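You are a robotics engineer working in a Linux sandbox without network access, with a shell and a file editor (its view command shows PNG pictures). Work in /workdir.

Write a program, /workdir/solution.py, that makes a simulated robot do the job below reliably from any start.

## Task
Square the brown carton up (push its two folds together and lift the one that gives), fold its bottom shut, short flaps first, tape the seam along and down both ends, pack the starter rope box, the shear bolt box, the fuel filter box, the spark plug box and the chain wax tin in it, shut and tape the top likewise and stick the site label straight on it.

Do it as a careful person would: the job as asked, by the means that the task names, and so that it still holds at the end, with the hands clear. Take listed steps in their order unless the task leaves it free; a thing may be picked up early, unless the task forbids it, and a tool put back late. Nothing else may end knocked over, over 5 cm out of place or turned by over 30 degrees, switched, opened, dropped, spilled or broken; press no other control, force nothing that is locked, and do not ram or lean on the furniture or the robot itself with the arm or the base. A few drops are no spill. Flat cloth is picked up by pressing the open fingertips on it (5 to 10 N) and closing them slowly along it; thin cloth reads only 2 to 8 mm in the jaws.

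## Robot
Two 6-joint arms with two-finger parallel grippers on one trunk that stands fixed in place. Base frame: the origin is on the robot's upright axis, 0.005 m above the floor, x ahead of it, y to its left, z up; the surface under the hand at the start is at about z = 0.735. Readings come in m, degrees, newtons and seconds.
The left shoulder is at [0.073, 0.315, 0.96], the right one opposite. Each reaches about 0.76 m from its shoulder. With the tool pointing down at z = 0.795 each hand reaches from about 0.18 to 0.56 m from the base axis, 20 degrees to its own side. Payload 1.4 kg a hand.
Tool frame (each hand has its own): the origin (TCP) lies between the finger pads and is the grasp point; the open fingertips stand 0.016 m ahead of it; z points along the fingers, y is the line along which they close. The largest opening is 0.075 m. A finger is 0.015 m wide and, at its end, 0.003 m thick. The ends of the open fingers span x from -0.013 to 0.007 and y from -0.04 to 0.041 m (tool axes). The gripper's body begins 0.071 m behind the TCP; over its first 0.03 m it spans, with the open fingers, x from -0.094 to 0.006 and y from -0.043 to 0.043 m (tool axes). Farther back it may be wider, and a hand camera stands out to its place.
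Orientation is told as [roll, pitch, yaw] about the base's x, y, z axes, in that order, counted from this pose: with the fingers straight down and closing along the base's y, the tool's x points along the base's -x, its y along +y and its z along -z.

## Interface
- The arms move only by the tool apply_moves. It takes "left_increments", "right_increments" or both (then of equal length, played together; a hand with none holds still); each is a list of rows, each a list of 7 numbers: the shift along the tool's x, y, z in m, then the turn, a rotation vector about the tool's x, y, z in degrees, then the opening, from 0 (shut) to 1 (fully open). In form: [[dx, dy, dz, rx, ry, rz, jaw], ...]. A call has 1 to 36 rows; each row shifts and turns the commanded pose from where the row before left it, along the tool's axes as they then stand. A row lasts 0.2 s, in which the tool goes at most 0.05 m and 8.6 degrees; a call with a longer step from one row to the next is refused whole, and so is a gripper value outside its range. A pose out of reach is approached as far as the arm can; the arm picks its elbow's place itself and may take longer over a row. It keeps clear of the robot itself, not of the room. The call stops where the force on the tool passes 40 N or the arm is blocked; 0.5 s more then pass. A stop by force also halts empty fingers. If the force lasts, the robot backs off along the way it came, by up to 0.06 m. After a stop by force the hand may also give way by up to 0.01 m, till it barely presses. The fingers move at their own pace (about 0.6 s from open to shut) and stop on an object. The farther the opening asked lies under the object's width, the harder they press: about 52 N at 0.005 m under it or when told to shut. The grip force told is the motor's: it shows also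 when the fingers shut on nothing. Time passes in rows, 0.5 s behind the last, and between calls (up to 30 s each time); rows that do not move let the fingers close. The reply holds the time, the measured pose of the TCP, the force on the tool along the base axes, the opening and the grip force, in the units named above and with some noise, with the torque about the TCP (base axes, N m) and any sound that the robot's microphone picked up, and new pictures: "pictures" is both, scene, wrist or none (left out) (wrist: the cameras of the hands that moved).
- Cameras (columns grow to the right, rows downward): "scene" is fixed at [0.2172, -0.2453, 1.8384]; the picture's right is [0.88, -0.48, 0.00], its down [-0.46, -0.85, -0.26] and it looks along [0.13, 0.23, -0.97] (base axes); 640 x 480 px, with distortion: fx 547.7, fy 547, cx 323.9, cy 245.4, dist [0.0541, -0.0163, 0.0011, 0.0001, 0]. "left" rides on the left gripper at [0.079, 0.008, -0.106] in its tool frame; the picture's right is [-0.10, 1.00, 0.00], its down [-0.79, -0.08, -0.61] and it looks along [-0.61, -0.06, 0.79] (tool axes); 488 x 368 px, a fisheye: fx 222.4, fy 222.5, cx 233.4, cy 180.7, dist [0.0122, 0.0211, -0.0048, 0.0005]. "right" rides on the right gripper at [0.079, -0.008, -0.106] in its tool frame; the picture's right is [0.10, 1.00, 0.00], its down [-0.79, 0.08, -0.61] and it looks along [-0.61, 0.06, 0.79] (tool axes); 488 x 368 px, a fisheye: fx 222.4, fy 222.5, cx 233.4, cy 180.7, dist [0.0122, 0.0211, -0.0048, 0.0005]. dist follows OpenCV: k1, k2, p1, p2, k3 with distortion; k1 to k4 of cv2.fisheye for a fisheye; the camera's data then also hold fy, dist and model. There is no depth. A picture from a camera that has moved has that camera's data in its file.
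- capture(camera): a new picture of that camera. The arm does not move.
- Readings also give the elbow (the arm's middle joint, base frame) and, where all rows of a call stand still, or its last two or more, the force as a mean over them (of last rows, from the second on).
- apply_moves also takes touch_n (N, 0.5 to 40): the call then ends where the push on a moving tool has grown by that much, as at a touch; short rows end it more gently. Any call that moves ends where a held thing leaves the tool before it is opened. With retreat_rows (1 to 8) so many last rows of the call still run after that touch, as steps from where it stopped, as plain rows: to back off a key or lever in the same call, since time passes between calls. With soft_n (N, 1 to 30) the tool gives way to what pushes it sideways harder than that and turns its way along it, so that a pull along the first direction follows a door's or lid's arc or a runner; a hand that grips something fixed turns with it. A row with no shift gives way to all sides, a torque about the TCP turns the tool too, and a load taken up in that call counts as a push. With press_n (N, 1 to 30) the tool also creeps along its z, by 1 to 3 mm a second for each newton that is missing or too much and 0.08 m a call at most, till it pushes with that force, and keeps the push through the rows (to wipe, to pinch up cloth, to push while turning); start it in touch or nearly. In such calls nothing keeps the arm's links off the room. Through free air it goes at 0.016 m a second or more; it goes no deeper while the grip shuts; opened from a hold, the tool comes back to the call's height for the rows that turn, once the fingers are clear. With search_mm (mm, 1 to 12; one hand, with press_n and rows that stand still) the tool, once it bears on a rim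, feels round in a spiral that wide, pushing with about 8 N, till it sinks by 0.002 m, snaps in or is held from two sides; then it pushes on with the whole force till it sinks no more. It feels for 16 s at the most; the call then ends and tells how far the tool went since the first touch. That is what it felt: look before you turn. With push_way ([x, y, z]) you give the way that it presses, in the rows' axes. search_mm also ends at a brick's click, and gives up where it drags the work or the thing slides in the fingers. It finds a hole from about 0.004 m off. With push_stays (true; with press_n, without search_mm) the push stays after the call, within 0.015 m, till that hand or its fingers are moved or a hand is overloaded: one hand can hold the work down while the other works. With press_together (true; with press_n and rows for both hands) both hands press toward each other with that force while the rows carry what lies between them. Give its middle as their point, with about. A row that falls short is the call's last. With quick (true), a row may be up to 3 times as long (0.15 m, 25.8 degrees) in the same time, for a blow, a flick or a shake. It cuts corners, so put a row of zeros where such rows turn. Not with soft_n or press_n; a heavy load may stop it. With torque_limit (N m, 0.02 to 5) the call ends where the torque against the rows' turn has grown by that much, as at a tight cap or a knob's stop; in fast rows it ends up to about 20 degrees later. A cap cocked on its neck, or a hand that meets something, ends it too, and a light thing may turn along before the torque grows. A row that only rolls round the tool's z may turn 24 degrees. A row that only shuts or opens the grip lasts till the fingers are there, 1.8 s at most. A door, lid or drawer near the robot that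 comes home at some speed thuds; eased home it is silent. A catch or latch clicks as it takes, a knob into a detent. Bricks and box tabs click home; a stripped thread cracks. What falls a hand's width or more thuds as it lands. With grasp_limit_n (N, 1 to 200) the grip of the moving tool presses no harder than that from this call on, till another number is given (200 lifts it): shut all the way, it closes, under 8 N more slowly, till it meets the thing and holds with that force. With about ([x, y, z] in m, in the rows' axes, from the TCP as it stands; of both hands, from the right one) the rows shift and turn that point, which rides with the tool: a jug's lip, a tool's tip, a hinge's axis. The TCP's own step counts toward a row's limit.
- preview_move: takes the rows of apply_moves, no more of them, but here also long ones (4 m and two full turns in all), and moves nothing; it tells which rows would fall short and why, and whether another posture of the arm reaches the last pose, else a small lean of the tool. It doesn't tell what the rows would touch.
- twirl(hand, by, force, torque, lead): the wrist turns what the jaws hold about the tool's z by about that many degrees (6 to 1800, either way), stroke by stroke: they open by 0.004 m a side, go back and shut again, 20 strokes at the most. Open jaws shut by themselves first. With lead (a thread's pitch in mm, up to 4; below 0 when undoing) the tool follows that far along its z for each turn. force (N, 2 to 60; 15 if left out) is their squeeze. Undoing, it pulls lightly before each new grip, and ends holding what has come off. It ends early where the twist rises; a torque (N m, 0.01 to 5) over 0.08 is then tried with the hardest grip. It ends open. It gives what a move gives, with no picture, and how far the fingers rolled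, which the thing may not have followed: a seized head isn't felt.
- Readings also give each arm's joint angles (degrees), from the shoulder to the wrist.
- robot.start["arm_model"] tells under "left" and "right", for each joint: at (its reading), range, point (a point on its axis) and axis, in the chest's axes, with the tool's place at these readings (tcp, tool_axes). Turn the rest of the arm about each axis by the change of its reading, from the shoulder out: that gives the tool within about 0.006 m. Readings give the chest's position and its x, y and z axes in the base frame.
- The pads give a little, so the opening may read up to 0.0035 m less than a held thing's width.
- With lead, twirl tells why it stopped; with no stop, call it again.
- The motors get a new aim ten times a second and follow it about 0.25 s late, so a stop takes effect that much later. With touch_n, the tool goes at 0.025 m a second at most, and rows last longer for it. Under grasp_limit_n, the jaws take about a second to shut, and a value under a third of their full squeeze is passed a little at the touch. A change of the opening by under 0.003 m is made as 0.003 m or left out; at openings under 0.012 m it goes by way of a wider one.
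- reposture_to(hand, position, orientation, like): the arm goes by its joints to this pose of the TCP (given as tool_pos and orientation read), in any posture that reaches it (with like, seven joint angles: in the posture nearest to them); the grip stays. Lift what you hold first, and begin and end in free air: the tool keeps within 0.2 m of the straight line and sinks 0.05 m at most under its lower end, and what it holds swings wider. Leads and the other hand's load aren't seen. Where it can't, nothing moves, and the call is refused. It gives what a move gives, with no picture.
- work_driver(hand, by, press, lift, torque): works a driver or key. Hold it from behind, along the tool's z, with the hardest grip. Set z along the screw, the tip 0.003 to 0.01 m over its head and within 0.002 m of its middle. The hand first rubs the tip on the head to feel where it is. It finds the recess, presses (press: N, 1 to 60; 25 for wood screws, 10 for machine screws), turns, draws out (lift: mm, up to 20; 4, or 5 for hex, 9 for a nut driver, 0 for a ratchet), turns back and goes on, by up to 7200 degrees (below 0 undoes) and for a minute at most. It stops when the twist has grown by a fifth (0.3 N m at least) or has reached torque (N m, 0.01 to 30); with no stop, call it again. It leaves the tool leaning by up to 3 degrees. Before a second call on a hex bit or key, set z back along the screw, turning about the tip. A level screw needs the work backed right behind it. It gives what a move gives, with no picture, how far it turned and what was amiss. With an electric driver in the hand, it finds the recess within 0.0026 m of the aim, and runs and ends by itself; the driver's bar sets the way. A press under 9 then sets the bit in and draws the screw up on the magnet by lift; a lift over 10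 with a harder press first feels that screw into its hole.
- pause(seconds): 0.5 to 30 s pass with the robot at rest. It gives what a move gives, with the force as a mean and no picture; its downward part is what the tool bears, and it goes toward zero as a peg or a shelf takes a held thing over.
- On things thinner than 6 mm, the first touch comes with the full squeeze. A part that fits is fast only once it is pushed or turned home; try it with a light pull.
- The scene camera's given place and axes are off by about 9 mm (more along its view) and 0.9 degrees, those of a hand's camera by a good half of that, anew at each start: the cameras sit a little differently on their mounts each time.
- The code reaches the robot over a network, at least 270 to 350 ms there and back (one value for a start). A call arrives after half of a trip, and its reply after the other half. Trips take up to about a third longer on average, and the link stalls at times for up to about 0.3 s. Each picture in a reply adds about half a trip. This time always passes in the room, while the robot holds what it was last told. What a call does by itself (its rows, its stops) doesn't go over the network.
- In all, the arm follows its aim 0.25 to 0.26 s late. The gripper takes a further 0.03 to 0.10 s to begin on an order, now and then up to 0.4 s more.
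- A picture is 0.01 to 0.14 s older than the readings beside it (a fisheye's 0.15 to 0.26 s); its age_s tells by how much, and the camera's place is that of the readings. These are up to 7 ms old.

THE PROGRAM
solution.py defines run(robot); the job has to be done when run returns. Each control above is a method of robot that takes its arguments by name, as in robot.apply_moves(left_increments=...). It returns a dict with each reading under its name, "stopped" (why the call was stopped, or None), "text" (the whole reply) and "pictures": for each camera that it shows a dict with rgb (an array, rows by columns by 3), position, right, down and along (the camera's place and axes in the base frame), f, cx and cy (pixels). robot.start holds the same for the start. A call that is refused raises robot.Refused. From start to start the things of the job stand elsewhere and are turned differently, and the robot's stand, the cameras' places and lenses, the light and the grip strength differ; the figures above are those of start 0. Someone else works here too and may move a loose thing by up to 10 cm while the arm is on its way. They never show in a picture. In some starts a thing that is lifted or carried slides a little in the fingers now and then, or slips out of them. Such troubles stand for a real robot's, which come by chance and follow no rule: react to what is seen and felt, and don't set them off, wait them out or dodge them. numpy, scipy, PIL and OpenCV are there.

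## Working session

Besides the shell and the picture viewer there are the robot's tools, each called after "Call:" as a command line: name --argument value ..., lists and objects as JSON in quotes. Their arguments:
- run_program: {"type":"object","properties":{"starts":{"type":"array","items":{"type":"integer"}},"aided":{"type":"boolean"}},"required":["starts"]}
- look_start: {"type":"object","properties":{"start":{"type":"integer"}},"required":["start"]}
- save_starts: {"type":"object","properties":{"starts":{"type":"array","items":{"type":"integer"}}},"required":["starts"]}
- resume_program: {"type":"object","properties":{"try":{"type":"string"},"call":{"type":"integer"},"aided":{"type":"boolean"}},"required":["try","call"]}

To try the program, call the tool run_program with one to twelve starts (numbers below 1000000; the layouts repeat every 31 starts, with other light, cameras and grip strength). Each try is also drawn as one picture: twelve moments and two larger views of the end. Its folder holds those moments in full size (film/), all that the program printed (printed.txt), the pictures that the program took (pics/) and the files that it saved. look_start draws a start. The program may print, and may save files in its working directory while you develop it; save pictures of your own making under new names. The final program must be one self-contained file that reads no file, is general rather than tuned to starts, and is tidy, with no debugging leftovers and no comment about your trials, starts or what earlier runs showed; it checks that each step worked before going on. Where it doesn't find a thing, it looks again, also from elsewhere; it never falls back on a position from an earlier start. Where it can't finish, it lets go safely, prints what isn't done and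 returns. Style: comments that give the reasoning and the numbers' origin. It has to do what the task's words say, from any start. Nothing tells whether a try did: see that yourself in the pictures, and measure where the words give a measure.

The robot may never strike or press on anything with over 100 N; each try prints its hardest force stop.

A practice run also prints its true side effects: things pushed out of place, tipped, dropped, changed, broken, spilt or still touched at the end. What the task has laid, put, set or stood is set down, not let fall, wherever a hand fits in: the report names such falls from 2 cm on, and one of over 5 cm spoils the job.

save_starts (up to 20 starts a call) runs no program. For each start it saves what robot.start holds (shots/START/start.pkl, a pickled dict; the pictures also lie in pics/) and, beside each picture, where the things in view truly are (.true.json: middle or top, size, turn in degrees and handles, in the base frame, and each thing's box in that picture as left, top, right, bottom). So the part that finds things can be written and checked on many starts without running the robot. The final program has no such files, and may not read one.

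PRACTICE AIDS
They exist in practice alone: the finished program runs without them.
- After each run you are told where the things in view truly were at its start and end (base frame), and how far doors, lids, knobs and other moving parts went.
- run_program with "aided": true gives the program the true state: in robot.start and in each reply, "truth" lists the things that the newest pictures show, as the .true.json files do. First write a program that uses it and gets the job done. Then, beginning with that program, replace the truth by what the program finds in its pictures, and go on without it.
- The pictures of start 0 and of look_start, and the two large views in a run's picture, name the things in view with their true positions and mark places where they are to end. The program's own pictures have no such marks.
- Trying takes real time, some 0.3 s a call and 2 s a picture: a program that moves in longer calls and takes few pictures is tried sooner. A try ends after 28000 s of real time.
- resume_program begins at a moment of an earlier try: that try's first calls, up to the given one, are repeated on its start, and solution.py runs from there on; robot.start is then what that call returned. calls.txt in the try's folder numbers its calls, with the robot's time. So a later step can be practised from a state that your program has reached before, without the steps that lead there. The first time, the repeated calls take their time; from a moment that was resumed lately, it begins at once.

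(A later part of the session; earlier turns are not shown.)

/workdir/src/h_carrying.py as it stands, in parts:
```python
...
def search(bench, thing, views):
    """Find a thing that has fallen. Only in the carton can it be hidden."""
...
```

Call:
run_program --starts '[62,63,64,65,66,67,68,69,70,72,75,76]' --aided true

```text
start 62: the program ran to its end; ended at 1126 s after 335 calls; force stops 0; side effects: none; picture: runs/137_start62/film.png
truly, at the start (base frame, m): starter rope box middle [0.285, 0.084, 0.744], turned 69.0 degrees; brown carton inside top [0.428, 0.096, 0.81], turned -97.0 degrees; shear bolt box middle [0.244, 0.434, 0.747], turned -151.0 degrees; fuel filter box middle [0.38, 0.435, 0.751], turned -156.0 degrees; spark plug box middle [0.293, 0.236, 0.745], turned -94.0 degrees; chain wax tin middle [0.37, -0.466, 0.749], turned -73.0 degrees; site label middle [0.487, 0.297, 0.807], turned -84.0 degrees; red tape gun middle [0.451, -0.296, 0.761], turned 11.0 degrees; label feeder middle [0.513, 0.3, 0.769], turned -84.0 degrees; brown carton left bottom flap middle [0.392, 0.135, 0.74], turned to 0.0 degrees (shut 90.0, open 0.0); brown carton front bottom flap middle [0.384, 0.101, 0.734], turned to 0.0 degrees (shut 90.0, open 0.0); brown carton left wall middle [0.476, 0.125, 0.74], turned to 2.0 degrees (shut 90.0, open 0.0); brown carton left top flap middle [0.561, 0.115, 0.74], turned to 0.0 degrees (shut 90.0, open 0.0); brown carton right wall middle [0.45, -0.094, 0.736], turned to 2.0 degrees (shut 90.0, open 0.0); brown carton right bottom flap middle [0.366, -0.083, 0.736], turned to -0.0 degrees (shut 90.0, open 0.0); brown carton right top flap middle [0.535, -0.103, 0.736], turned to -0.0 degrees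 (shut 90.0, open 0.0)
truly, at the end (base frame, m): brown carton middle [0.424, 0.027, 0.784], turned 15.0 degrees; site label middle [0.47, -0.009, 0.837], turned -75.0 degrees; red tape gun middle [0.454, -0.294, 0.761], turned 12.0 degrees; label feeder middle [0.513, 0.3, 0.769], turned -84.0 degrees
truly, parts that move: brown carton left bottom flap turns from 90 (shut) to 0 (open) degrees: 0 at the start, 0 to 160.5 on the way, 89.7 at the end; brown carton front bottom flap turns from 90 (shut) to 0 (open) degrees: 0 at the start, -1.5 to 90.7 on the way, 90 at the end; brown carton left wall turns from 90 (shut) to 0 (open) degrees: 2 at the start, 2 to 135 on the way, 91.1 at the end; brown carton left top flap turns from 90 (shut) to 0 (open) degrees: 0 at the start, 0 to 159.3 on the way, 94.9 at the end; brown carton right wall turns from 90 (shut) to 0 (open) degrees: 2 at the start, 2 to 135 on the way, 91.1 at the end; brown carton right bottom flap turns from 90 (shut) to 0 (open) degrees: -0 at the start, -0 to 159.5 on the way, 92.2 at the end; brown carton right top flap turns from 90 (shut) to 0 (open) degrees: -0 at the start, -7.1 to 157.6 on the way, 94.2 at the end; brown carton back wall turns from 90 (shut) to 0 (open) degrees: 178 at the start, 45 to 178 on the way, 88.9 at the end

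start 63: the program ran to its end; ended at 1253 s after 381 calls; force stops 0; side effects: none; picture: runs/137_start63/film.png
truly, at the start (base frame, m): starter rope box middle [0.394, 0.244, 0.744], turned -130.0 degrees; brown carton inside top [0.464, 0.071, 0.81], turned -92.0 degrees; shear bolt box middle [0.343, 0.379, 0.747], turned 73.0 degrees; fuel filter box middle [0.689, 0.197, 0.751], turned -79.0 degrees; spark plug box middle [0.552, 0.461, 0.745], turned 71.0 degrees; chain wax tin middle [0.535, -0.483, 0.749], turned -80.0 degrees; site label middle [0.581, 0.305, 0.807], turned -88.0 degrees; brown carton back bottom flap middle [0.416, -0.077, 0.743], turned to 0.0 degrees (shut 90.0, open 0.0); brown carton right bottom flap middle [0.418, -0.113, 0.736], turned to -0.0 degrees (shut 90.0, open 0.0); brown carton left bottom flap middle [0.424, 0.107, 0.74], turned to 0.0 degrees (shut 90.0, open 0.0); brown carton back wall middle [0.504, -0.08, 0.743], turned to 178.0 degrees (shut 90.0, open 0.0); brown carton front bottom flap middle [0.42, 0.072, 0.733], turned to 0.0 degrees (shut 90.0, open 0.0); brown carton right wall middle [0.503, -0.115, 0.736], turned to 2.0 degrees (shut 90.0, open 0.0); brown carton left wall middle [0.509, 0.105, 0.74], turned to 2.0 degrees (shut 90.0, open 0.0); brown carton back top flap middle [0.593, -0.082, 0.743], turned to 0.0 degrees (shut 90.0, open 0.0); brown carton right top flap middle [0.588, -0.117, 0.736], turned to -0.0 degrees (shut 90.0, open 0.0)
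truly, at the end (base frame, m): brown carton middle [0.511, -0.155, 0.784], turned -170.0 degrees; site label middle [0.496, -0.047, 0.836], turned -81.0 degrees
truly, parts that move: brown carton back bottom flap turns from 90 (shut) to 0 (open) degrees: 0 at the start, -5.8 to 90.5 on the way, 90 at the end; brown carton right bottom flap turns from 90 (shut) to 0 (open) degrees: -0 at the start, -0 to 163.6 on the way, 89.7 at the end; brown carton left bottom flap turns from 90 (shut) to 0 (open) degrees: 0 at the start, 0 to 160.5 on the way, 89.7 at the end; brown carton back wall turns from 90 (shut) to 0 (open) degrees: 178 at the start, 45 to 178 on the way, 87.9 at the end; brown carton front bottom flap turns from 90 (shut) to 0 (open) degrees: 0 at the start, -2.3 to 90.6 on the way, 90 at the end; brown carton right wall turns from 90 (shut) to 0 (open) degrees: 2 at the start, 2 to 135 on the way, 92.1 at the end; brown carton left wall turns from 90 (shut) to 0 (open) degrees: 2 at the start, 2 to 135 on the way, 92.1 at the end; brown carton back top flap turns from 90 (shut) to 0 (open) degrees: 0 at the start, -1 to 90.4 on the way, 90.4 at the end
Once more, since a move ended early (stopped in row 5 (left hand): the held thing left the tool; the commanded pose is now the measured one).
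Once more, since a move ended early (stopped in row 5 (right hand): the held thing left the tool; the commanded pose is now the measured one).

start 64: the program ran to its end; ended at 1317 s after 401 calls; force stops 0; side effects: none; picture: runs/137_start64/film.png
truly, at the start (base frame, m): starter rope box middle [0.385, 0.595, 0.749], turned 160.0 degrees; brown carton inside top [0.448, 0.205, 0.816], turned -80.0 degrees; shear bolt box middle [0.306, 0.441, 0.752], turned -8.0 degrees; fuel filter box middle [0.44, 0.369, 0.756], turned -143.0 degrees; spark plug box middle [0.3, 0.588, 0.75], turned -82.0 degrees; chain wax tin middle [0.453, -0.313, 0.755], turned 81.0 degrees; site label middle [0.558, 0.443, 0.812], turned -80.0 degrees; brown carton back bottom flap middle [0.431, 0.05, 0.748], turned to 0.0 degrees (shut 90.0, open 0.0); brown carton right bottom flap middle [0.441, 0.016, 0.742], turned to -0.0 degrees (shut 90.0, open 0.0); brown carton left bottom flap middle [0.403, 0.232, 0.745], turned to 0.0 degrees (shut 90.0, open 0.0); brown carton front bottom flap middle [0.405, 0.197, 0.739], turned to 0.0 degrees (shut 90.0, open 0.0); brown carton left wall middle [0.486, 0.247, 0.745], turned to 2.0 degrees (shut 90.0, open 0.0); brown carton back wall middle [0.519, 0.065, 0.748], turned to 178.0 degrees (shut 90.0, open 0.0); brown carton right wall middle [0.525, 0.03, 0.742], turned to 2.0 degrees (shut 90.0, open 0.0); label feeder middle [0.583, 0.448, 0.775], turned -80.0 degrees; brown carton left top flap middle [0.57, 0.262, 0.745], turned to 0.0 degrees (shut 90.0, open 0.0)
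truly, at the end (base frame, m): brown carton middle [0.48, -0.085, 0.79], turned -165.0 degrees; site label middle [0.475, 0.024, 0.842], turned -75.0 degrees; label feeder middle [0.583, 0.448, 0.775], turned -80.0 degrees
truly, parts that move: brown carton back bottom flap turns from 90 (shut) to 0 (open) degrees: 0 at the start, -7.3 to 90.5 on the way, 90 at the end; brown carton right bottom flap turns from 90 (shut) to 0 (open) degrees: -0 at the start, -1.3 to 162.8 on the way, 89.7 at the end; brown carton left bottom flap turns from 90 (shut) to 0 (open) degrees: 0 at the start, 0 to 156.7 on the way, 89.7 at the end; brown carton front bottom flap turns from 90 (shut) to 0 (open) degrees: 0 at the start, -1.5 to 90.5 on the way, 90 at the end; brown carton left wall turns from 90 (shut) to 0 (open) degrees: 2 at the start, 2 to 109 on the way, 92.1 at the end; brown carton back wall turns from 90 (shut) to 0 (open) degrees: 178 at the start, 71 to 178 on the way, 87.9 at the end; brown carton right wall turns from 90 (shut) to 0 (open) degrees: 2 at the start, 2 to 109 on the way, 92.1 at the end; brown carton left top flap turns from 90 (shut) to 0 (open) degrees: 0 at the start, -0.1 to 152.8 on the way, 91.1 at the end
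Once more, since the left arm finds no free way.
Once more, since the tape gun is held up.
Once more, since the carton is not where the hands expect it.
Once more, since the grasp missed the fuel filter box.
Once more, since the fuel filter box is not where the hands expect it.

start 65: the program ran to its end; ended at 1215 s after 367 calls; force stops 0; side effects: none; picture: runs/137_start65/film.png
truly, at the start (base frame, m): brown carton middle [0.414, 0.062, 0.745], turned -60.0 degrees; starter rope box middle [0.388, 0.412, 0.756], turned 151.0 degrees; brown carton inside top [0.376, 0.039, 0.822], turned -60.0 degrees; shear bolt box middle [0.561, 0.433, 0.759], turned -64.0 degrees; fuel filter box middle [0.421, 0.244, 0.763], turned -136.0 degrees; spark plug box middle [0.309, 0.31, 0.757], turned 13.0 degrees; chain wax tin middle [0.493, -0.414, 0.761], turned 35.0 degrees; site label middle [0.535, 0.287, 0.819], turned -74.0 degrees; brown carton left bottom flap middle [0.323, 0.049, 0.752], turned to 0.0 degrees (shut 90.0, open 0.0); brown carton front bottom flap middle [0.338, 0.017, 0.745], turned to 0.0 degrees (shut 90.0, open 0.0); brown carton back bottom flap middle [0.413, -0.113, 0.755], turned to 0.0 degrees (shut 90.0, open 0.0); brown carton left wall middle [0.397, 0.092, 0.752], turned to 2.0 degrees (shut 90.0, open 0.0); brown carton back wall middle [0.49, -0.068, 0.755], turned to 178.0 degrees (shut 90.0, open 0.0); brown carton left top flap middle [0.47, 0.135, 0.752], turned to 0.0 degrees (shut 90.0, open 0.0); brown carton front top flap middle [0.491, 0.106, 0.745], turned to 0.0 degrees (shut 90.0, open 0.0); brown carton back top flap middle [0.566, -0.024, 0.755], turned to 0.0 degrees (shut 90.0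, open 0.0)
truly, at the end (base frame, m): brown carton middle [0.411, 0.028, 0.796], turned 26.0 degrees; site label middle [0.463, 0.003, 0.848], turned -64.0 degrees
truly, parts that move: brown carton left bottom flap turns from 90 (shut) to 0 (open) degrees: 0 at the start, 0 to 160.7 on the way, 89.7 at the end; brown carton front bottom flap turns from 90 (shut) to 0 (open) degrees: 0 at the start, -1.5 to 90.6 on the way, 90 at the end; brown carton back bottom flap turns from 90 (shut) to 0 (open) degrees: 0 at the start, -6.5 to 90.6 on the way, 90 at the end; brown carton left wall turns from 90 (shut) to 0 (open) degrees: 2 at the start, 2 to 135 on the way, 91.1 at the end; brown carton back wall turns from 90 (shut) to 0 (open) degrees: 178 at the start, 45 to 178 on the way, 88.9 at the end; brown carton left top flap turns from 90 (shut) to 0 (open) degrees: 0 at the start, 0 to 159.4 on the way, 95 at the end; brown carton front top flap turns from 90 (shut) to 0 (open) degrees: 0 at the start, -0.4 to 90.5 on the way, 90.5 at the end; brown carton back top flap turns from 90 (shut) to 0 (open) degrees: 0 at the start, -1.1 to 90.6 on the way, 90.4 at the end
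Once more, since the grasp missed the shear bolt box.
Once more, since the shear bolt box is not where the hands expect it.
Once more, since a move ended early (stopped in row 7 (right hand): the held thing left the tool; the commanded pose is now the measured one).

start 66: the program ran to its end; ended at 1140 s after 325 calls; force stops 0; side effects: none; picture: runs/137_start66/film.png
truly, at the start (base frame, m): brown carton middle [0.389, -0.015, 0.751], turned -109.0 degrees; starter rope box middle [0.534, 0.338, 0.762], turned 88.0 degrees; brown carton inside top [0.347, -0.001, 0.828], turned -109.0 degrees; shear bolt box middle [0.333, 0.441, 0.765], turned 163.0 degrees; fuel filter box middle [0.401, 0.172, 0.769], turned 179.0 degrees; spark plug box middle [0.4, 0.298, 0.763], turned 26.0 degrees; chain wax tin middle [0.384, -0.511, 0.767], turned -23.0 degrees; site label middle [0.534, 0.198, 0.825], turned -83.0 degrees; red tape gun middle [0.451, -0.324, 0.779], turned -2.0 degrees; brown carton left bottom flap middle [0.319, 0.045, 0.758], turned to 0.0 degrees (shut 90.0, open 0.0); label feeder middle [0.56, 0.201, 0.787], turned -83.0 degrees; brown carton front bottom flap middle [0.305, 0.013, 0.751], turned to 0.0 degrees (shut 90.0, open 0.0); brown carton left wall middle [0.4, 0.018, 0.758], turned to 2.0 degrees (shut 90.0, open 0.0); brown carton right wall middle [0.33, -0.191, 0.754], turned to 2.0 degrees (shut 90.0, open 0.0); brown carton right top flap middle [0.411, -0.218, 0.754], turned to -0.0 degrees (shut 90.0, open 0.0); brown carton right bottom flap middle [0.249, -0.164, 0.754], turned to -0.0 degrees (shut 90.0, open 0.0)
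truly, at the end (base frame, m): brown carton middle [0.409, 0.026, 0.802], turned 21.0 degrees; site label middle [0.459, -0.005, 0.854], turned -69.0 degrees; red tape gun middle [0.45, -0.319, 0.779], turned 0.0 degrees
truly, parts that move: brown carton left bottom flap turns from 90 (shut) to 0 (open) degrees: 0 at the start, 0 to 161.7 on the way, 89.7 at the end; brown carton front bottom flap turns from 90 (shut) to 0 (open) degrees: 0 at the start, -1.5 to 90.9 on the way, 90 at the end; brown carton left wall turns from 90 (shut) to 0 (open) degrees: 2 at the start, 2 to 135 on the way, 90.4 at the end; brown carton right wall turns from 90 (shut) to 0 (open) degrees: 2 at the start, 2 to 135 on the way, 90.4 at the end; brown carton right top flap turns from 90 (shut) to 0 (open) degrees: -0 at the start, -7.4 to 161.1 on the way, 98.1 at the end; brown carton right bottom flap turns from 90 (shut) to 0 (open) degrees: -0 at the start, -0 to 163 on the way, 89.7 at the end; brown carton back top flap turns from 90 (shut) to 0 (open) degrees: 0 at the start, -1.1 to 90.7 on the way, 90.6 at the end; brown carton back wall turns from 90 (shut) to 0 (open) degrees: 178 at the start, 45 to 178 on the way, 89.6 at the end

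start 67: the program ran to its end; ended at 1275 s after 367 calls; force stops 0; side effects: none; picture: runs/137_start67/film.png
truly, at the start (base frame, m): brown carton middle [0.436, 0.207, 0.739], turned -62.0 degrees; starter rope box middle [0.511, 0.591, 0.749], turned -161.0 degrees; brown carton inside top [0.397, 0.187, 0.815], turned -62.0 degrees; shear bolt box middle [0.299, 0.491, 0.752], turned 176.0 degrees; fuel filter box middle [0.42, 0.428, 0.756], turned -29.0 degrees; spark plug box middle [0.319, 0.376, 0.75], turned -142.0 degrees; chain wax tin middle [0.66, -0.261, 0.754], turned 1.0 degrees; site label middle [0.542, 0.478, 0.812], turned -94.0 degrees; brown carton back bottom flap middle [0.427, 0.033, 0.748], turned to 0.0 degrees (shut 90.0, open 0.0); brown carton front bottom flap middle [0.358, 0.166, 0.739], turned to 0.0 degrees (shut 90.0, open 0.0); brown carton right bottom flap middle [0.447, 0.004, 0.741], turned to -0.0 degrees (shut 90.0, open 0.0); brown carton left bottom flap middle [0.345, 0.199, 0.745], turned to 0.0 degrees (shut 90.0, open 0.0); brown carton back wall middle [0.506, 0.075, 0.748], turned to 178.0 degrees (shut 90.0, open 0.0); brown carton right wall middle [0.522, 0.043, 0.741], turned to 2.0 degrees (shut 90.0, open 0.0); brown carton left wall middle [0.42, 0.238, 0.745], turned to 2.0 degrees (shut 90.0, open 0.0); brown carton left top flap middle [0.495, 0.278, 0.745], turned to 0.0 degrees (shut 90.0, open 0.0)
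truly, at the end (base frame, m): brown carton middle [0.417, 0.096, 0.789], turned 21.0 degrees; site label middle [0.449, 0.059, 0.842], turned -69.0 degrees; label feeder middle [0.568, 0.476, 0.774], turned -94.0 degrees
truly, parts that move: brown carton back bottom flap turns from 90 (shut) to 0 (open) degrees: 0 at the start, -4.5 to 90.7 on the way, 90 at the end; brown carton front bottom flap turns from 90 (shut) to 0 (open) degrees: 0 at the start, -1.5 to 90.6 on the way, 90 at the end; brown carton right bottom flap turns from 90 (shut) to 0 (open) degrees: -0 at the start, -1.3 to 158.8 on the way, 89.7 at the end; brown carton left bottom flap turns from 90 (shut) to 0 (open) degrees: 0 at the start, 0 to 161.9 on the way, 92.8 at the end; brown carton back wall turns from 90 (shut) to 0 (open) degrees: 178 at the start, 45 to 178 on the way, 89 at the end; brown carton right wall turns from 90 (shut) to 0 (open) degrees: 2 at the start, 2 to 135 on the way, 91 at the end; brown carton left wall turns from 90 (shut) to 0 (open) degrees: 2 at the start, 2 to 135 on the way, 91 at the end; brown carton left top flap turns from 90 (shut) to 0 (open) degrees: 0 at the start, -8.3 to 165.7 on the way, 99.1 at the end
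Once more, since the left arm finds no free way.

start 68: the program ran to its end; ended at 1207 s after 364 calls; force stops 0; side effects: none; picture: runs/137_start68/film.png
truly, at the start (base frame, m): brown carton middle [0.339, -0.128, 0.739], turned -89.0 degrees; starter rope box middle [0.447, 0.28, 0.749], turned 78.0 degrees; brown carton inside top [0.294, -0.128, 0.815], turned -89.0 degrees; shear bolt box middle [0.419, 0.166, 0.752], turned -9.0 degrees; fuel filter box middle [0.389, 0.079, 0.756], turned -55.0 degrees; spark plug box middle [0.301, 0.1, 0.75], turned -90.0 degrees; chain wax tin middle [0.166, -0.647, 0.754], turned -74.0 degrees; site label middle [0.542, -0.002, 0.812], turned -105.0 degrees; brown carton back wall middle [0.341, -0.277, 0.748], turned to 178.0 degrees (shut 90.0, open 0.0); brown carton back bottom flap middle [0.252, -0.278, 0.748], turned to 0.0 degrees (shut 90.0, open 0.0); brown carton back top flap middle [0.429, -0.276, 0.748], turned to 0.0 degrees (shut 90.0, open 0.0); brown carton front bottom flap middle [0.25, -0.129, 0.739], turned to 0.0 degrees (shut 90.0, open 0.0); brown carton left wall middle [0.339, -0.092, 0.745], turned to 2.0 degrees (shut 90.0, open 0.0); brown carton left bottom flap middle [0.254, -0.093, 0.745], turned to 0.0 degrees (shut 90.0, open 0.0); brown carton front top flap middle [0.428, -0.127, 0.739], turned to 0.0 degrees (shut 90.0, open 0.0); brown carton left top flap middle [0.423, -0.092, 0.745], turned to 0.0 degrees (shut 90.0, open 0.0)
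truly, at the end (base frame, m): brown carton middle [0.474, -0.085, 0.789], turned -15.0 degrees; site label middle [0.542, -0.002, 0.812], turned -105.0 degrees; brown carton back top flap middle [0.438, -0.203, 0.863], turned to 53.4 degrees (shut 90.0, open 0.0); brown carton front top flap middle [0.466, -0.115, 0.863], turned to 53.4 degrees (shut 90.0, open 0.0); brown carton back wall middle [0.43, -0.232, 0.789], turned to 88.6 degrees (shut 90.0, open 0.0); brown carton right top flap middle [0.523, -0.177, 0.833], turned to 94.8 degrees (shut 90.0, open 0.0); brown carton left top flap middle [0.38, -0.14, 0.832], turned to 95.7 degrees (shut 90.0, open 0.0); brown carton left wall middle [0.344, -0.129, 0.789], turned to 91.4 degrees (shut 90.0, open 0.0); label feeder middle [0.567, -0.009, 0.774], turned -105.0 degrees; leaflet middle [0.734, -0.322, 0.87], turned -106.0 degrees; red tape gun middle [0.471, -0.524, 0.766], turned -60.0 degrees
truly, parts that move: brown carton back wall turns from 90 (shut) to 0 (open) degrees: 178 at the start, 45 to 178 on the way, 88.6 at the end; brown carton back bottom flap turns from 90 (shut) to 0 (open) degrees: 0 at the start, -4.5 to 90.6 on the way, 90 at the end; brown carton back top flap turns from 90 (shut) to 0 (open) degrees: 0 at the start, -1 to 90.6 on the way, 53.4 at the end; brown carton front bottom flap turns from 90 (shut) to 0 (open) degrees: 0 at the start, -1.5 to 90.8 on the way, 90 at the end; brown carton left wall turns from 90 (shut) to 0 (open) degrees: 2 at the start, 2 to 135 on the way, 91.4 at the end; brown carton left bottom flap turns from 90 (shut) to 0 (open) degrees: 0 at the start, 0 to 162.6 on the way, 89.7 at the end; brown carton front top flap turns from 90 (shut) to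 0 (open) degrees: 0 at the start, -0.4 to 90.6 on the way, 53.4 at the end; brown carton left top flap turns from 90 (shut) to 0 (open) degrees: 0 at the start, -1.5 to 160.4 on the way, 95.7 at the end
Once more, since the tape has not run from end to end in one piece.
Once more, since the tape gun is held up.
Once more, since the carton is not where the hands expect it.
Once more, since the grasp missed the spark plug box.
Once more, since the spark plug box is not where the hands expect it.
Once more, since the tape gun is held up.
Once more, since the carton is not where the hands expect it.
Once more, since the carton is not where the hands expect it.
Once more, since there is no room to carry the carton.
Once more, since there is no room to carry the carton.
FAIL there is no room to carry the carton

start 69: the program ran to its end; ended at 1169 s after 359 calls; force stops 0; side effects: none; picture: runs/137_start69/film.png
truly, at the start (base frame, m): starter rope box middle [0.599, 0.325, 0.749], turned -32.0 degrees; brown carton inside top [0.433, -0.007, 0.816], turned -99.0 degrees; shear bolt box middle [0.437, 0.295, 0.752], turned -82.0 degrees; fuel filter box middle [0.459, 0.157, 0.756], turned 83.0 degrees; spark plug box middle [0.372, 0.16, 0.75], turned -161.0 degrees; chain wax tin middle [0.293, -0.494, 0.755], turned 180.0 degrees; site label middle [0.616, 0.181, 0.812], turned -99.0 degrees; brown carton left bottom flap middle [0.399, 0.034, 0.746], turned to 0.0 degrees (shut 90.0, open 0.0); red tape gun middle [0.442, -0.382, 0.766], turned -3.0 degrees; brown carton front bottom flap middle [0.39, 0.0, 0.739], turned to 0.0 degrees (shut 90.0, open 0.0); brown carton left wall middle [0.483, 0.021, 0.746], turned to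 2.0 degrees (shut 90.0, open 0.0); label feeder middle [0.641, 0.177, 0.775], turned -99.0 degrees; brown carton right bottom flap middle [0.364, -0.183, 0.742], turned to -0.0 degrees (shut 90.0, open 0.0); brown carton left top flap middle [0.567, 0.007, 0.746], turned to 0.0 degrees (shut 90.0, open 0.0); brown carton right wall middle [0.448, -0.197, 0.742], turned to 2.0 degrees (shut 90.0, open 0.0); brown carton back bottom flap middle [0.366, -0.148, 0.748], turned to 0.0 degrees (shut 90.0, open 0.0)
truly, at the end (base frame, m): brown carton middle [0.428, 0.011, 0.79], turned 13.0 degrees; site label middle [0.46, -0.029, 0.842], turned -77.0 degrees; red tape gun middle [0.453, -0.388, 0.766], turned -4.0 degrees
truly, parts that move: brown carton left bottom flap turns from 90 (shut) to 0 (open) degrees: 0 at the start, 0 to 161.8 on the way, 89.7 at the end; brown carton front bottom flap turns from 90 (shut) to 0 (open) degrees: 0 at the start, -1.5 to 90.7 on the way, 90 at the end; brown carton left wall turns from 90 (shut) to 0 (open) degrees: 2 at the start, 2 to 135 on the way, 90.3 at the end; brown carton right bottom flap turns from 90 (shut) to 0 (open) degrees: -0 at the start, -0.1 to 161.2 on the way, 89.7 at the end; brown carton left top flap turns from 90 (shut) to 0 (open) degrees: 0 at the start, 0 to 160.1 on the way, 95.9 at the end; brown carton right wall turns from 90 (shut) to 0 (open) degrees: 2 at the start, 2 to 135 on the way, 90.3 at the end; brown carton back bottom flap turns from 90 (shut) to 0 (open) degrees: 0 at the start, -7.4 to 90.8 on the way, 90 at the end; brown carton back wall turns from 90 (shut) to 0 (open) degrees: 178 at the start, 45 to 178 on the way, 89.7 at the end
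Once more, since the fuel filter box is not where the hands expect it.
Once more, since the grasp missed the fuel filter box.

start 70: the program ran to its end; ended at 1302 s after 386 calls; force stops 0; side effects: none; picture: runs/137_start70/film.png
truly, at the start (base frame, m): brown carton middle [0.477, -0.003, 0.752], turned -114.0 degrees; starter rope box middle [0.444, 0.215, 0.762], turned 88.0 degrees; brown carton inside top [0.436, 0.014, 0.828], turned -114.0 degrees; shear bolt box middle [0.32, 0.206, 0.765], turned 39.0 degrees; fuel filter box middle [0.397, 0.314, 0.769], turned -21.0 degrees; spark plug box middle [0.322, 0.073, 0.763], turned -94.0 degrees; chain wax tin middle [0.414, -0.569, 0.767], turned -140.0 degrees; site label middle [0.584, 0.201, 0.825], turned -77.0 degrees; brown carton back bottom flap middle [0.335, -0.105, 0.761], turned to 0.0 degrees (shut 90.0, open 0.0); brown carton right bottom flap middle [0.325, -0.139, 0.754], turned to -0.0 degrees (shut 90.0, open 0.0); brown carton back wall middle [0.417, -0.141, 0.761], turned to 178.0 degrees (shut 90.0, open 0.0); brown carton front bottom flap middle [0.395, 0.032, 0.752], turned to 0.0 degrees (shut 90.0, open 0.0); brown carton left bottom flap middle [0.413, 0.063, 0.758], turned to 0.0 degrees (shut 90.0, open 0.0); brown carton back top flap middle [0.498, -0.176, 0.761], turned to 0.0 degrees (shut 90.0, open 0.0); brown carton left wall middle [0.491, 0.029, 0.758], turned to 2.0 degrees (shut 90.0, open 0.0); brown carton front top flap middle [0.558, -0.039, 0.752], turned to 0.0 degrees (shut 90.0, open 0.0)
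truly, at the end (base frame, m): brown carton middle [0.405, 0.023, 0.802], turned 26.0 degrees; site label middle [0.455, -0.003, 0.855], turned -65.0 degrees; red tape gun middle [0.408, -0.366, 0.779], turned -5.0 degrees
truly, parts that move: brown carton back bottom flap turns from 90 (shut) to 0 (open) degrees: 0 at the start, -8 to 91 on the way, 90 at the end; brown carton right bottom flap turns from 90 (shut) to 0 (open) degrees: -0 at the start, -0 to 159.9 on the way, 92.2 at the end; brown carton back wall turns from 90 (shut) to 0 (open) degrees: 178 at the start, 45 to 178 on the way, 87.6 at the end; brown carton front bottom flap turns from 90 (shut) to 0 (open) degrees: 0 at the start, -1.5 to 90.8 on the way, 90 at the end; brown carton left bottom flap turns from 90 (shut) to 0 (open) degrees: 0 at the start, 0 to 163.9 on the way, 89.7 at the end; brown carton back top flap turns from 90 (shut) to 0 (open) degrees: 0 at the start, -1.4 to 90.5 on the way, 90.4 at the end; brown carton left wall turns from 90 (shut) to 0 (open) degrees: 2 at the start, 2 to 135 on the way, 92.4 at the end; brown carton front top flap turns from 90 (shut) to 0 (open) degrees: 0 at the start, -1 to 90.4 on the way, 90.4 at the end
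Once more, since the tape has not run from end to end in one piece.
Once more, since the tape has not run from end to end in one piece.

start 72: the program ran to its end; ended at 1252 s after 369 calls; force stops 0; side effects: none; picture: runs/137_start72/film.png
truly, at the start (base frame, m): brown carton middle [0.426, 0.021, 0.74], turned -101.0 degrees; starter rope box middle [0.487, 0.37, 0.75], turned -33.0 degrees; brown carton inside top [0.382, 0.029, 0.817], turned -101.0 degrees; shear bolt box middle [0.371, 0.429, 0.753], turned -177.0 degrees; fuel filter box middle [0.416, 0.199, 0.757], turned 159.0 degrees; spark plug box middle [0.403, 0.295, 0.751], turned 174.0 degrees; chain wax tin middle [0.207, -0.452, 0.756], turned 79.0 degrees; site label middle [0.569, 0.213, 0.814], turned -101.0 degrees; brown carton back bottom flap middle [0.311, -0.11, 0.749], turned to 0.0 degrees (shut 90.0, open 0.0); brown carton right bottom flap middle [0.308, -0.146, 0.743], turned to -0.0 degrees (shut 90.0, open 0.0); brown carton front bottom flap middle [0.339, 0.037, 0.74], turned to 0.0 degrees (shut 90.0, open 0.0); brown carton back wall middle [0.398, -0.127, 0.749], turned to 178.0 degrees (shut 90.0, open 0.0); brown carton left bottom flap middle [0.349, 0.071, 0.747], turned to 0.0 degrees (shut 90.0, open 0.0); brown carton right wall middle [0.392, -0.162, 0.743], turned to 2.0 degrees (shut 90.0, open 0.0); brown carton left wall middle [0.432, 0.055, 0.747], turned to 2.0 degrees (shut 90.0, open 0.0); label feeder middle [0.594, 0.208, 0.776], turned -101.0 degrees
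truly, at the end (base frame, m): brown carton middle [0.427, 0.031, 0.791], turned 14.0 degrees; site label middle [0.473, -0.003, 0.843], turned -76.0 degrees; red tape gun middle [0.406, -0.346, 0.767], turned -3.0 degrees
truly, parts that move: brown carton back bottom flap turns from 90 (shut) to 0 (open) degrees: 0 at the start, -7.2 to 90.5 on the way, 90 at the end; brown carton right bottom flap turns from 90 (shut) to 0 (open) degrees: -0 at the start, -0 to 160.1 on the way, 91.9 at the end; brown carton front bottom flap turns from 90 (shut) to 0 (open) degrees: 0 at the start, -1.5 to 90.5 on the way, 90 at the end; brown carton back wall turns from 90 (shut) to 0 (open) degrees: 178 at the start, 45 to 178 on the way, 88 at the end; brown carton left bottom flap turns from 90 (shut) to 0 (open) degrees: 0 at the start, 0 to 161 on the way, 89.7 at the end; brown carton right wall turns from 90 (shut) to 0 (open) degrees: 2 at the start, 2 to 135 on the way, 92 at the end; brown carton left wall turns from 90 (shut) to 0 (open) degrees: 2 at the start, 2 to 135 on the way, 92 at the end; brown carton right top flap turns from 90 (shut) to 0 (open) degrees: -0 at the start, -6.3 to 159.6 on the way, 95.3 at the end
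Once more, since a flap still stands.
Once more, since the tape has not run from end to end in one piece.
Once more, since the shear bolt box is not where the hands expect it.

start 75: the program ran to its end; ended at 1066 s after 357 calls; force stops 0; side effects: sp wax is still touched; picture: runs/137_start75/film.png
truly, at the start (base frame, m): brown carton middle [0.48, -0.114, 0.748], turned -84.0 degrees; starter rope box middle [0.614, 0.073, 0.759], turned 46.0 degrees; brown carton inside top [0.436, -0.118, 0.825], turned -84.0 degrees; shear bolt box middle [0.616, 0.177, 0.762], turned -107.0 degrees; fuel filter box middle [0.731, 0.265, 0.766], turned 164.0 degrees; spark plug box middle [0.484, 0.085, 0.76], turned -55.0 degrees; chain wax tin middle [0.34, -0.551, 0.764], turned -76.0 degrees; site label middle [0.742, 0.076, 0.822], turned -78.0 degrees; brown carton back bottom flap middle [0.407, -0.272, 0.757], turned to 0.0 degrees (shut 90.0, open 0.0); brown carton front bottom flap middle [0.392, -0.123, 0.748], turned to 0.0 degrees (shut 90.0, open 0.0); brown carton back wall middle [0.495, -0.263, 0.757], turned to 178.0 degrees (shut 90.0, open 0.0); brown carton left bottom flap middle [0.392, -0.088, 0.755], turned to 0.0 degrees (shut 90.0, open 0.0); brown carton left wall middle [0.477, -0.079, 0.755], turned to 2.0 degrees (shut 90.0, open 0.0); brown carton back top flap middle [0.584, -0.254, 0.757], turned to 0.0 degrees (shut 90.0, open 0.0); brown carton front top flap middle [0.568, -0.105, 0.748], turned to 0.0 degrees (shut 90.0, open 0.0); brown carton left top flap middle [0.561, -0.07, 0.755], turned to 0.0 degrees (shut 90.0, open 0.0)
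truly, at the end (base frame, m): brown carton middle [0.531, -0.113, 0.799], turned -95.0 degrees; starter rope box middle [0.5, -0.115, 0.764], turned -93.0 degrees; brown carton inside top [0.454, -0.107, 0.754], turned -95.0 degrees; shear bolt box middle [0.496, -0.104, 0.791], turned -93.0 degrees; fuel filter box middle [0.405, -0.085, 0.771], turned 83.0 degrees; spark plug box middle [0.448, -0.11, 0.767], turned -95.0 degrees; chain wax tin middle [0.445, -0.094, 0.974], turned 57.0 degrees; site label middle [0.742, 0.076, 0.822], turned -78.0 degrees; brown carton back top flap middle [0.378, -0.094, 0.888], turned to 0.4 degrees (shut 90.0, open 0.0); brown carton front top flap middle [0.531, -0.113, 0.888], turned to -0.5 degrees (shut 90.0, open 0.0); brown carton left top flap middle [0.462, -0.001, 0.883], turned to 14.1 degrees (shut 90.0, open 0.0); brown carton right top flap middle [0.445, -0.215, 0.884], turned to 0.1 degrees (shut 90.0, open 0.0); brown carton back wall middle [0.378, -0.094, 0.799], turned to 87.6 degrees (shut 90.0, open 0.0); brown carton left wall middle [0.463, 0.008, 0.799], turned to 92.4 degrees (shut 90.0, open 0.0); brown carton right wall middle [0.445, -0.215, 0.799], turned to 92.4 degrees (shut 90.0, open 0.0); brown carton back bottom flap middle [0.416, -0.097, 0.748], turned to 90.0 degrees (shut 90.0, open 0.0)
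truly, parts that move: brown carton back bottom flap turns from 90 (shut) to 0 (open) degrees: 0 at the start, -6.2 to 90.5 on the way, 90 at the end; brown carton front bottom flap turns from 90 (shut) to 0 (open) degrees: 0 at the start, -1.5 to 90.5 on the way, 90 at the end; brown carton back wall turns from 90 (shut) to 0 (open) degrees: 178 at the start, 45 to 178 on the way, 87.6 at the end; brown carton left bottom flap turns from 90 (shut) to 0 (open) degrees: 0 at the start, 0 to 157.5 on the way, 89.9 at the end; brown carton left wall turns from 90 (shut) to 0 (open) degrees: 2 at the start, 2 to 135 on the way, 92.4 at the end; brown carton back top flap turns from 90 (shut) to 0 (open) degrees: 0 at the start, -1 to 1.2 on the way, 0.4 at the end; brown carton front top flap turns from 90 (shut) to 0 (open) degrees: 0 at the start, -0.8 to 3.2 on the way, -0.5 at the end; brown carton left top flap turns from 90 (shut) to 0 (open) degrees: 0 at the start, 0 to 33.1 on the way, 14.1 at the end
Once more, since the chain wax tin does not get down to its place.
Once more, since the chain wax tin does not get down to its place.
Once more, since the chain wax tin does not get down to its place.
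Once more, since the chain wax tin does not get down to its place.
Once more, since the chain wax tin does not get down to its place.
FAIL the chain wax tin does not get down to its place

start 76: the program ran to its end; ended at 1451 s after 444 calls; force stops 0; side effects: none; picture: runs/137_start76/film.png
truly, at the start (base frame, m): brown carton middle [0.451, 0.227, 0.747], turned -67.0 degrees; starter rope box middle [0.409, 0.528, 0.757], turned -15.0 degrees; brown carton inside top [0.41, 0.209, 0.823], turned -67.0 degrees; shear bolt box middle [0.283, 0.592, 0.76], turned -103.0 degrees; fuel filter box middle [0.647, 0.272, 0.764], turned -122.0 degrees; spark plug box middle [0.365, 0.397, 0.758], turned 110.0 degrees; chain wax tin middle [0.546, -0.352, 0.762], turned 127.0 degrees; site label middle [0.54, 0.498, 0.82], turned -67.0 degrees; brown carton back bottom flap middle [0.429, 0.054, 0.756], turned to 0.0 degrees (shut 90.0, open 0.0); brown carton left bottom flap middle [0.359, 0.225, 0.753], turned to 0.0 degrees (shut 90.0, open 0.0); brown carton front bottom flap middle [0.369, 0.192, 0.747], turned to 0.0 degrees (shut 90.0, open 0.0); brown carton left wall middle [0.437, 0.259, 0.753], turned to 2.0 degrees (shut 90.0, open 0.0); brown carton back wall middle [0.51, 0.089, 0.756], turned to 178.0 degrees (shut 90.0, open 0.0); brown carton left top flap middle [0.515, 0.293, 0.753], turned to 0.0 degrees (shut 90.0, open 0.0); brown carton front top flap middle [0.532, 0.262, 0.747], turned to 0.0 degrees (shut 90.0, open 0.0); label feeder middle [0.564, 0.509, 0.782], turned -67.0 degrees
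truly, at the end (base frame, m): site label middle [0.469, 0.1, 0.85], turned -91.0 degrees; label feeder middle [0.563, 0.509, 0.782], turned -67.0 degrees
truly, parts that move: brown carton back bottom flap turns from 90 (shut) to 0 (open) degrees: 0 at the start, -6.9 to 90.5 on the way, 90 at the end; brown carton left bottom flap turns from 90 (shut) to 0 (open) degrees: 0 at the start, 0 to 159.1 on the way, 90 at the end; brown carton front bottom flap turns from 90 (shut) to 0 (open) degrees: 0 at the start, -1.5 to 90.5 on the way, 90 at the end; brown carton left wall turns from 90 (shut) to 0 (open) degrees: 2 at the start, 2 to 135 on the way, 92 at the end; brown carton back wall turns from 90 (shut) to 0 (open) degrees: 178 at the start, 45 to 178 on the way, 88 at the end; brown carton left top flap turns from 90 (shut) to 0 (open) degrees: 0 at the start, -5.2 to 160.9 on the way, 95.8 at the end; brown carton front top flap turns from 90 (shut) to 0 (open) degrees: 0 at the start, -1.5 to 90.4 on the way, 90.3 at the end; brown carton back top flap turns from 90 (shut) to 0 (open) degrees: 0 at the start, -1.3 to 90.5 on the way, 90.4 at the end
Once more, since the tape gun is held up.
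Once more, since there is no room to run the tape gun.
Once more, since the grasp missed the starter rope box.
Once more, since the starter rope box is not where the hands expect it.
```

```bash
cd /workdir; for d in runs/13[037]_*; do awk -v r=${d##*/} '/^== /{k=$2} /^ *(start|far_wall|onto_top|first_part|along|to_edge|round_edge|near_wall|tab_end|cut|away) /{match($0,/e\[[^]]*\]/); s=s" "substr($1,1,4)$2($3=="True"?"S":"")substr($0,RSTART+1,RLENGTH-1)} /^ *shut /{s=$2 $3 $4} /FAILED.*(tape has|held up|seam)/{print r,k,$2,$5,$6,$7,":",s}' $d/log.txt; done | sed 's/\[ */[/g; s/ \+/ /g; s/start//'
```

```text
130_40 5 #117 has not run : (12,43,8) star1[3 0 0] far_1[2 -2 -1] onto1[-4 0 -2] firs0[0 -1 2] alon5[0 -2 0] to_e0[-1 -2 1] roun0[-5 -3 -3] near1[0 0 5] tab_0[0 0 6] cut0S[-1 14 16] away0[-2 -1 3]
133_44 5 #130 gun is held : (12,48,8) star1[7 0 1] far_1[-1 2 -3] onto1[-2 3 -2] firs1[2 0 6] alon5[3 -5 0] to_e0[1 1 3] roun1[-11 15 9] near0[17 12 37]
133_53 15 #302 has not run : (18,48,14) star1[5 1 2] far_1[-3 -2 -8] onto1[-8 -2 -6] firs1[2 1 2] alon2S[7 -4 1] to_e0[1 -1 3] roun0[-6 -2 -4] near1[0 0 3] tab_1S[0 0 2] cut0S[-7 13 16] away0[-4 -4 -3]
137_64 5 #133 gun is held : (18,48,14) star1[6 -1 -2] far_1[-3 -2 -5] onto1[1 -1 -2] firs1[1 -1 0] alon5[0 -4 1] to_e0[1 -2 4] roun1[-15 11 10] near0[16 16 38]
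137_68 5 #123 has not run : (12,43,8) star0[5 2 1] far_1[-3 1 -4] onto1[-4 3 -3] firs1[3 3 3] alon1S[6 -7 2] to_e0[1 2 4] roun1[16 4 25] roun0[-9 13 8] near0[10 3 12] tab_0[0 -1 -2] cut0S[5 17 16] away0[-1 5 1]
137_68 5 #140 gun is held : (12,43,8) star1[3 1 -2] far_1[-1 1 -4] onto1[-1 3 -2] firs1[3 2 1] alon5[4 -3 1] to_e0[-1 2 1] roun1[-9 14 7] near0[21 12 35]
137_68 15 #343 gun is held : (15,43,11) star0[12 6 2] far_0[-1 3 -7] onto0[-3 5 -5] firs0[8 4 9] alon0[-64 -26 -67]
137_70 5 #136 has not run : (12,43,8) star0[5 2 2] far_0[-1 2 -2] onto0[-5 1 -2] firs0[4 1 3] alon2S[4 -5 0] to_e0[7 4 14] roun0[-8 0 -4] near0[0 0 7] tab_0[1 0 8] cut0[2 15 16] away0[-2 1 1]
137_70 5 #159 has not run : (12,43,8) star0[6 2 1] far_0[-4 0 -2] onto0[-2 4 -1] firs0[4 1 1] alon1S[1 0 1] to_e0[5 3 13] roun1[-8 -2 -5] near0[2 -4 4] tab_0[0 -2 0] cut0[-1 14 15] away0[-2 2 3]
137_72 5 #141 has not run : (12,48,8) star0[0 0 -5] far_1[-1 -1 -4] onto1[3 1 -1] firs1[1 -1 1] alon5[3 -4 -1] to_e1[3 0 9] roun1[-6 -2 -7] near1[0 2 6] cut0S[-1 7 5] away0[-4 2 -2]
137_76 5 #149 gun is held : (18,48,14) star1[0 1 -3] far_1[-2 -1 -5] onto1[3 3 -2] firs1[2 1 0] alon5[5 -2 1] to_e0[1 -1 2] roun1[-12 12 8] near0[16 18 37]
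```

```bash
cd /workdir && cat > dev/tp.py <<'EOF'
# tp.py GLOB part,part.. : one line per tape stroke
import sys,glob,re
P=sys.argv[2].split(',')
for d in sorted(glob.glob('/workdir/runs/'+sys.argv[1]+'_*')):
    s=''
    for l in list(open(d+'/log.txt'))+['== 99']:
        w=l.split()
        if not w: continue
        if s and w[0] in('==','FAILED'): print(s,'BAD'*(w[0]!='=='));s=''
        if w[0]=='==': k=w[1]
        if w[0]=='fit' and w[2]=='carton' and w[3]!='NO': m=re.findall(r'-?[\d.]+',l);c='%.2f,%.2f,%d'%(float(m[1]),float(m[2]),(int(m[3])+90)%180-90)
        if w[0]=='gauge' and w[2]=='tape': g=','.join('%.0f'%float(x) for x in re.search(r'\[(.*?)\]',l)[1].split())
        if w[0]=='shut': s='%s:%s %s t%s g%s'%(d.split('start')[1],k,c,','.join(re.findall(r'\d+',l)[:2]),g)
        if s and w[0] in P: s+=' %s%s%s[%s]'%(w[0][0],w[1],'S'*(w[2]=='True'),' '.join(re.search(r'e\[(.*?)\]',l)[1].split()))
EOF
python3 dev/tp.py '13[37]' to_edge,round_edge,near_wall | sort -t, -k3,3n
```

```text
68:5 0.44,-0.19,-9 t12,43 g-6,-8,-6 t0[-1 2 1] r1[-9 14 7] n0[21 12 35] BAD
68:5 0.44,-0.17,-7 t12,43 g6,6,8 t0[1 2 4] r1[16 4 25] r0[-9 13 8] n0[10 3 12] BAD
44:5 0.48,-0.14,-6 t12,48 g1,-0,1 t0[1 1 3] r1[-11 15 9] n0[17 12 37] BAD
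68:5 0.47,-0.19,-3 t15,48 g-0,-0,1 t0[4 -2 1] r1[-7 -2 -8] n1[-1 -1 -3] 
44:5 0.50,-0.14,-1 t15,48 g1,1,1 t1[1 1 2] r1[-5 -1 -4] n1[0 3 3] 
47:5 0.46,-0.12,-1 t12,48 g1,2,1 t1[0 1 5] r1[-4 -2 -4] n1[-1 4 7] 
58:5 0.48,-0.14,0 t15,48 g0,1,1 t0[3 -1 2] r0[-4 0 -3] n2[0 3 2] 
70:5 0.42,-0.12,0 t12,43 g5,3,4 t0[7 4 14] r0[-8 0 -4] n0[0 0 7] BAD
70:5 0.42,-0.13,0 t12,43 g0,1,0 t0[5 3 13] r1[-8 -2 -5] n0[2 -4 4] BAD
75:5 0.48,-0.17,1 t18,48 g1,-0,2 t0[1 -1 5] r1[-12 2 -4] n1[-1 5 6] 
60:5 0.42,-0.12,2 t12,43 g1,-1,2 t1[1 2 2] r1[-6 1 -6] n1[0 3 3] 
68:15 0.45,-0.20,2 t15,43 g6,5,10 BAD
64:5 0.51,-0.12,3 t18,48 g1,0,0 t1[2 -3 6] r0[-7 0 -2] n1[1 0 5] 
70:5 0.42,-0.14,4 t15,43 g-2,-4,-2 t0[5 -2 4] r1[-4 -2 -4] n1[-1 -1 3] 
72:5 0.42,-0.08,4 t12,43 g0,0,0 t1[1 1 6] r0[-3 -5 -5] n2[0 -4 0] 
76:5 0.50,-0.10,4 t18,48 g2,-1,-1 t0[1 -1 2] r0[-4 -1 -3] n2[0 2 4] 
69:5 0.42,-0.12,5 t15,43 g3,-2,5 t1[2 -1 3] r1[-3 -3 -5] n1[-1 1 1] 
66:5 0.41,-0.12,6 t15,43 g3,3,5 t0[-2 0 1] r0[-6 -2 -5] n0[-1 0 5] 
76:5 0.50,-0.10,6 t18,48 g-0,-1,5 t0[1 -1 2] r1[-12 12 8] n0[16 18 37] BAD
45:5 0.50,-0.09,7 t18,48 g3,-1,1 t0[0 1 1] r1[-9 0 -6] n1[0 3 2] 
64:5 0.50,-0.12,7 t18,48 g1,-1,1 t0[1 -2 4] r1[-15 11 10] n0[16 16 38] BAD
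72:5 0.42,-0.07,7 t12,48 g3,-2,2 t1[3 0 9] r1[-6 -2 -7] n1[0 2 6] BAD
58:15 0.48,-0.10,8 t15,48 g2,-0,0 t1[2 -3 2] r0[-3 -4 -3] n1[1 1 5] 
47:15 0.48,-0.07,9 t12,48 g1,2,1 t1[2 2 3] r1[-10 1 -8] n1[-2 4 0] 
63:15 0.49,-0.08,11 t18,48 g0,-1,2 t1[2 -1 4] r0[-5 0 -3] n1[0 4 6] 
48:5 0.42,-0.07,12 t15,48 g-0,-1,6 t1[-2 3 1] r0[-7 0 -5] n1[-1 4 6] 
67:5 0.46,-0.10,12 t18,48 g2,-4,2 t1[3 -1 4] r0[-4 -3 -6] n1[0 0 2] 
62:5 0.40,-0.07,13 t15,43 g1,-1,2 t1[3 -3 4] r0[-6 -3 -4] n2[0 1 4] 
63:5 0.47,-0.04,13 t18,48 g1,-1,2 t1[1 -1 4] r0[-5 -4 -3] n1[0 1 5] 
69:15 0.44,-0.07,13 t15,43 g2,-1,1 t1[6 1 5] r1[-4 -1 -5] n1[-1 2 -1] 
48:15 0.44,-0.07,14 t15,43 g3,-1,2 t1[4 2 3] r0[-4 0 -3] n1[-2 2 1] 
43:15 0.43,-0.03,15 t12,48 g1,0,2 t1[3 0 2] r0[-5 -3 -6] n1[-1 1 1] 
62:15 0.44,-0.05,15 t15,48 g2,-2,1 t1[3 -2 4] r0[-4 -4 -4] n1[-1 0 2] 
72:15 0.44,-0.04,15 t12,48 g3,-4,2 t0[6 -2 3] r1[-10 -2 -8] n1[-1 2 2] 
76:15 0.48,-0.07,15 t18,48 g1,0,1 t1[1 0 4] r0[-4 -1 -5] n1[-1 3 5] 
60:15 0.43,-0.04,16 t12,48 g-0,1,1 t1[2 3 3] r1[-7 0 -8] n1[-2 4 -1] 
64:15 0.46,-0.01,16 t15,48 g0,1,0 t1[2 -1 5] r1[-6 -5 -7] n1[-1 1 3] 
43:5 0.44,-0.04,17 t18,48 g-1,2,2 t0[3 1 1] r0[-7 0 -8] n1[-2 4 0] 
54:5 0.41,-0.02,17 t15,48 g1,-1,1 t1[0 1 1] r1[-6 -2 -5] n1[-2 2 3] 
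59:5 0.44,-0.04,18 t18,48 g2,-5,3 t1[2 0 1] r1[-7 -3 -7] n1[-2 2 1] 
61:5 0.42,-0.04,19 t18,48 g2,-2,1 t1[1 -1 2] r0[-4 -2 -3] n1[-1 1 4] 
65:5 0.39,-0.02,19 t15,48 g3,-1,0 t1[-2 -2 1] r1[-6 -2 -1] n1[-2 3 8] 
53:15 0.45,-0.02,20 t18,48 g0,-1,-1 t1[1 -4 0] r1[-5 -3 -2] n1[0 0 5] 
53:5 0.38,-0.04,20 t15,43 g1,-1,1 t1[-1 1 2] r0[-6 1 -2] n1[-2 4 2] 
66:15 0.43,-0.05,20 t15,43 g0,3,5 t1[3 2 5] r1[-5 0 -2] n1[-2 3 1] 
53:15 0.46,-0.02,21 t18,48 g0,2,3 t0[1 -1 3] r0[-6 -2 -4] n1[0 0 3] BAD
59:15 0.43,-0.01,21 t15,48 g1,-3,2 t0[0 1 2] r1[-5 -4 -4] n1[-1 1 2] 
67:15 0.44,0.03,22 t15,48 g0,-2,1 t1[2 1 2] r0[-5 -3 -10] n1[-1 2 0] 
73:5 0.40,0.01,24 t18,48 g2,-2,1 t1[0 1 3] r0[-2 -2 -2] n2[-1 3 4] 
61:15 0.44,-0.02,25 t18,43 g2,-7,4 t1[6 0 3] r1[-4 -2 -4] n1[-2 1 1] 
54:15 0.43,0.01,26 t18,48 g0,-0,1 t1[6 -1 4] r0[-5 -5 -4] n1[0 0 2] 
65:15 0.44,-0.04,26 t18,48 g4,-3,1 t1[3 1 2] r0[-7 0 -3] n1[-2 4 6] 
70:15 0.43,-0.04,26 t18,48 g1,-1,1 t0[3 0 0] r1[-3 -2 -6] n1[0 1 2] 
73:15 0.43,0.04,28 t18,48 g3,-1,1 t1[2 0 2] r0[-3 -2 -2] n1[-1 1 3] 
```

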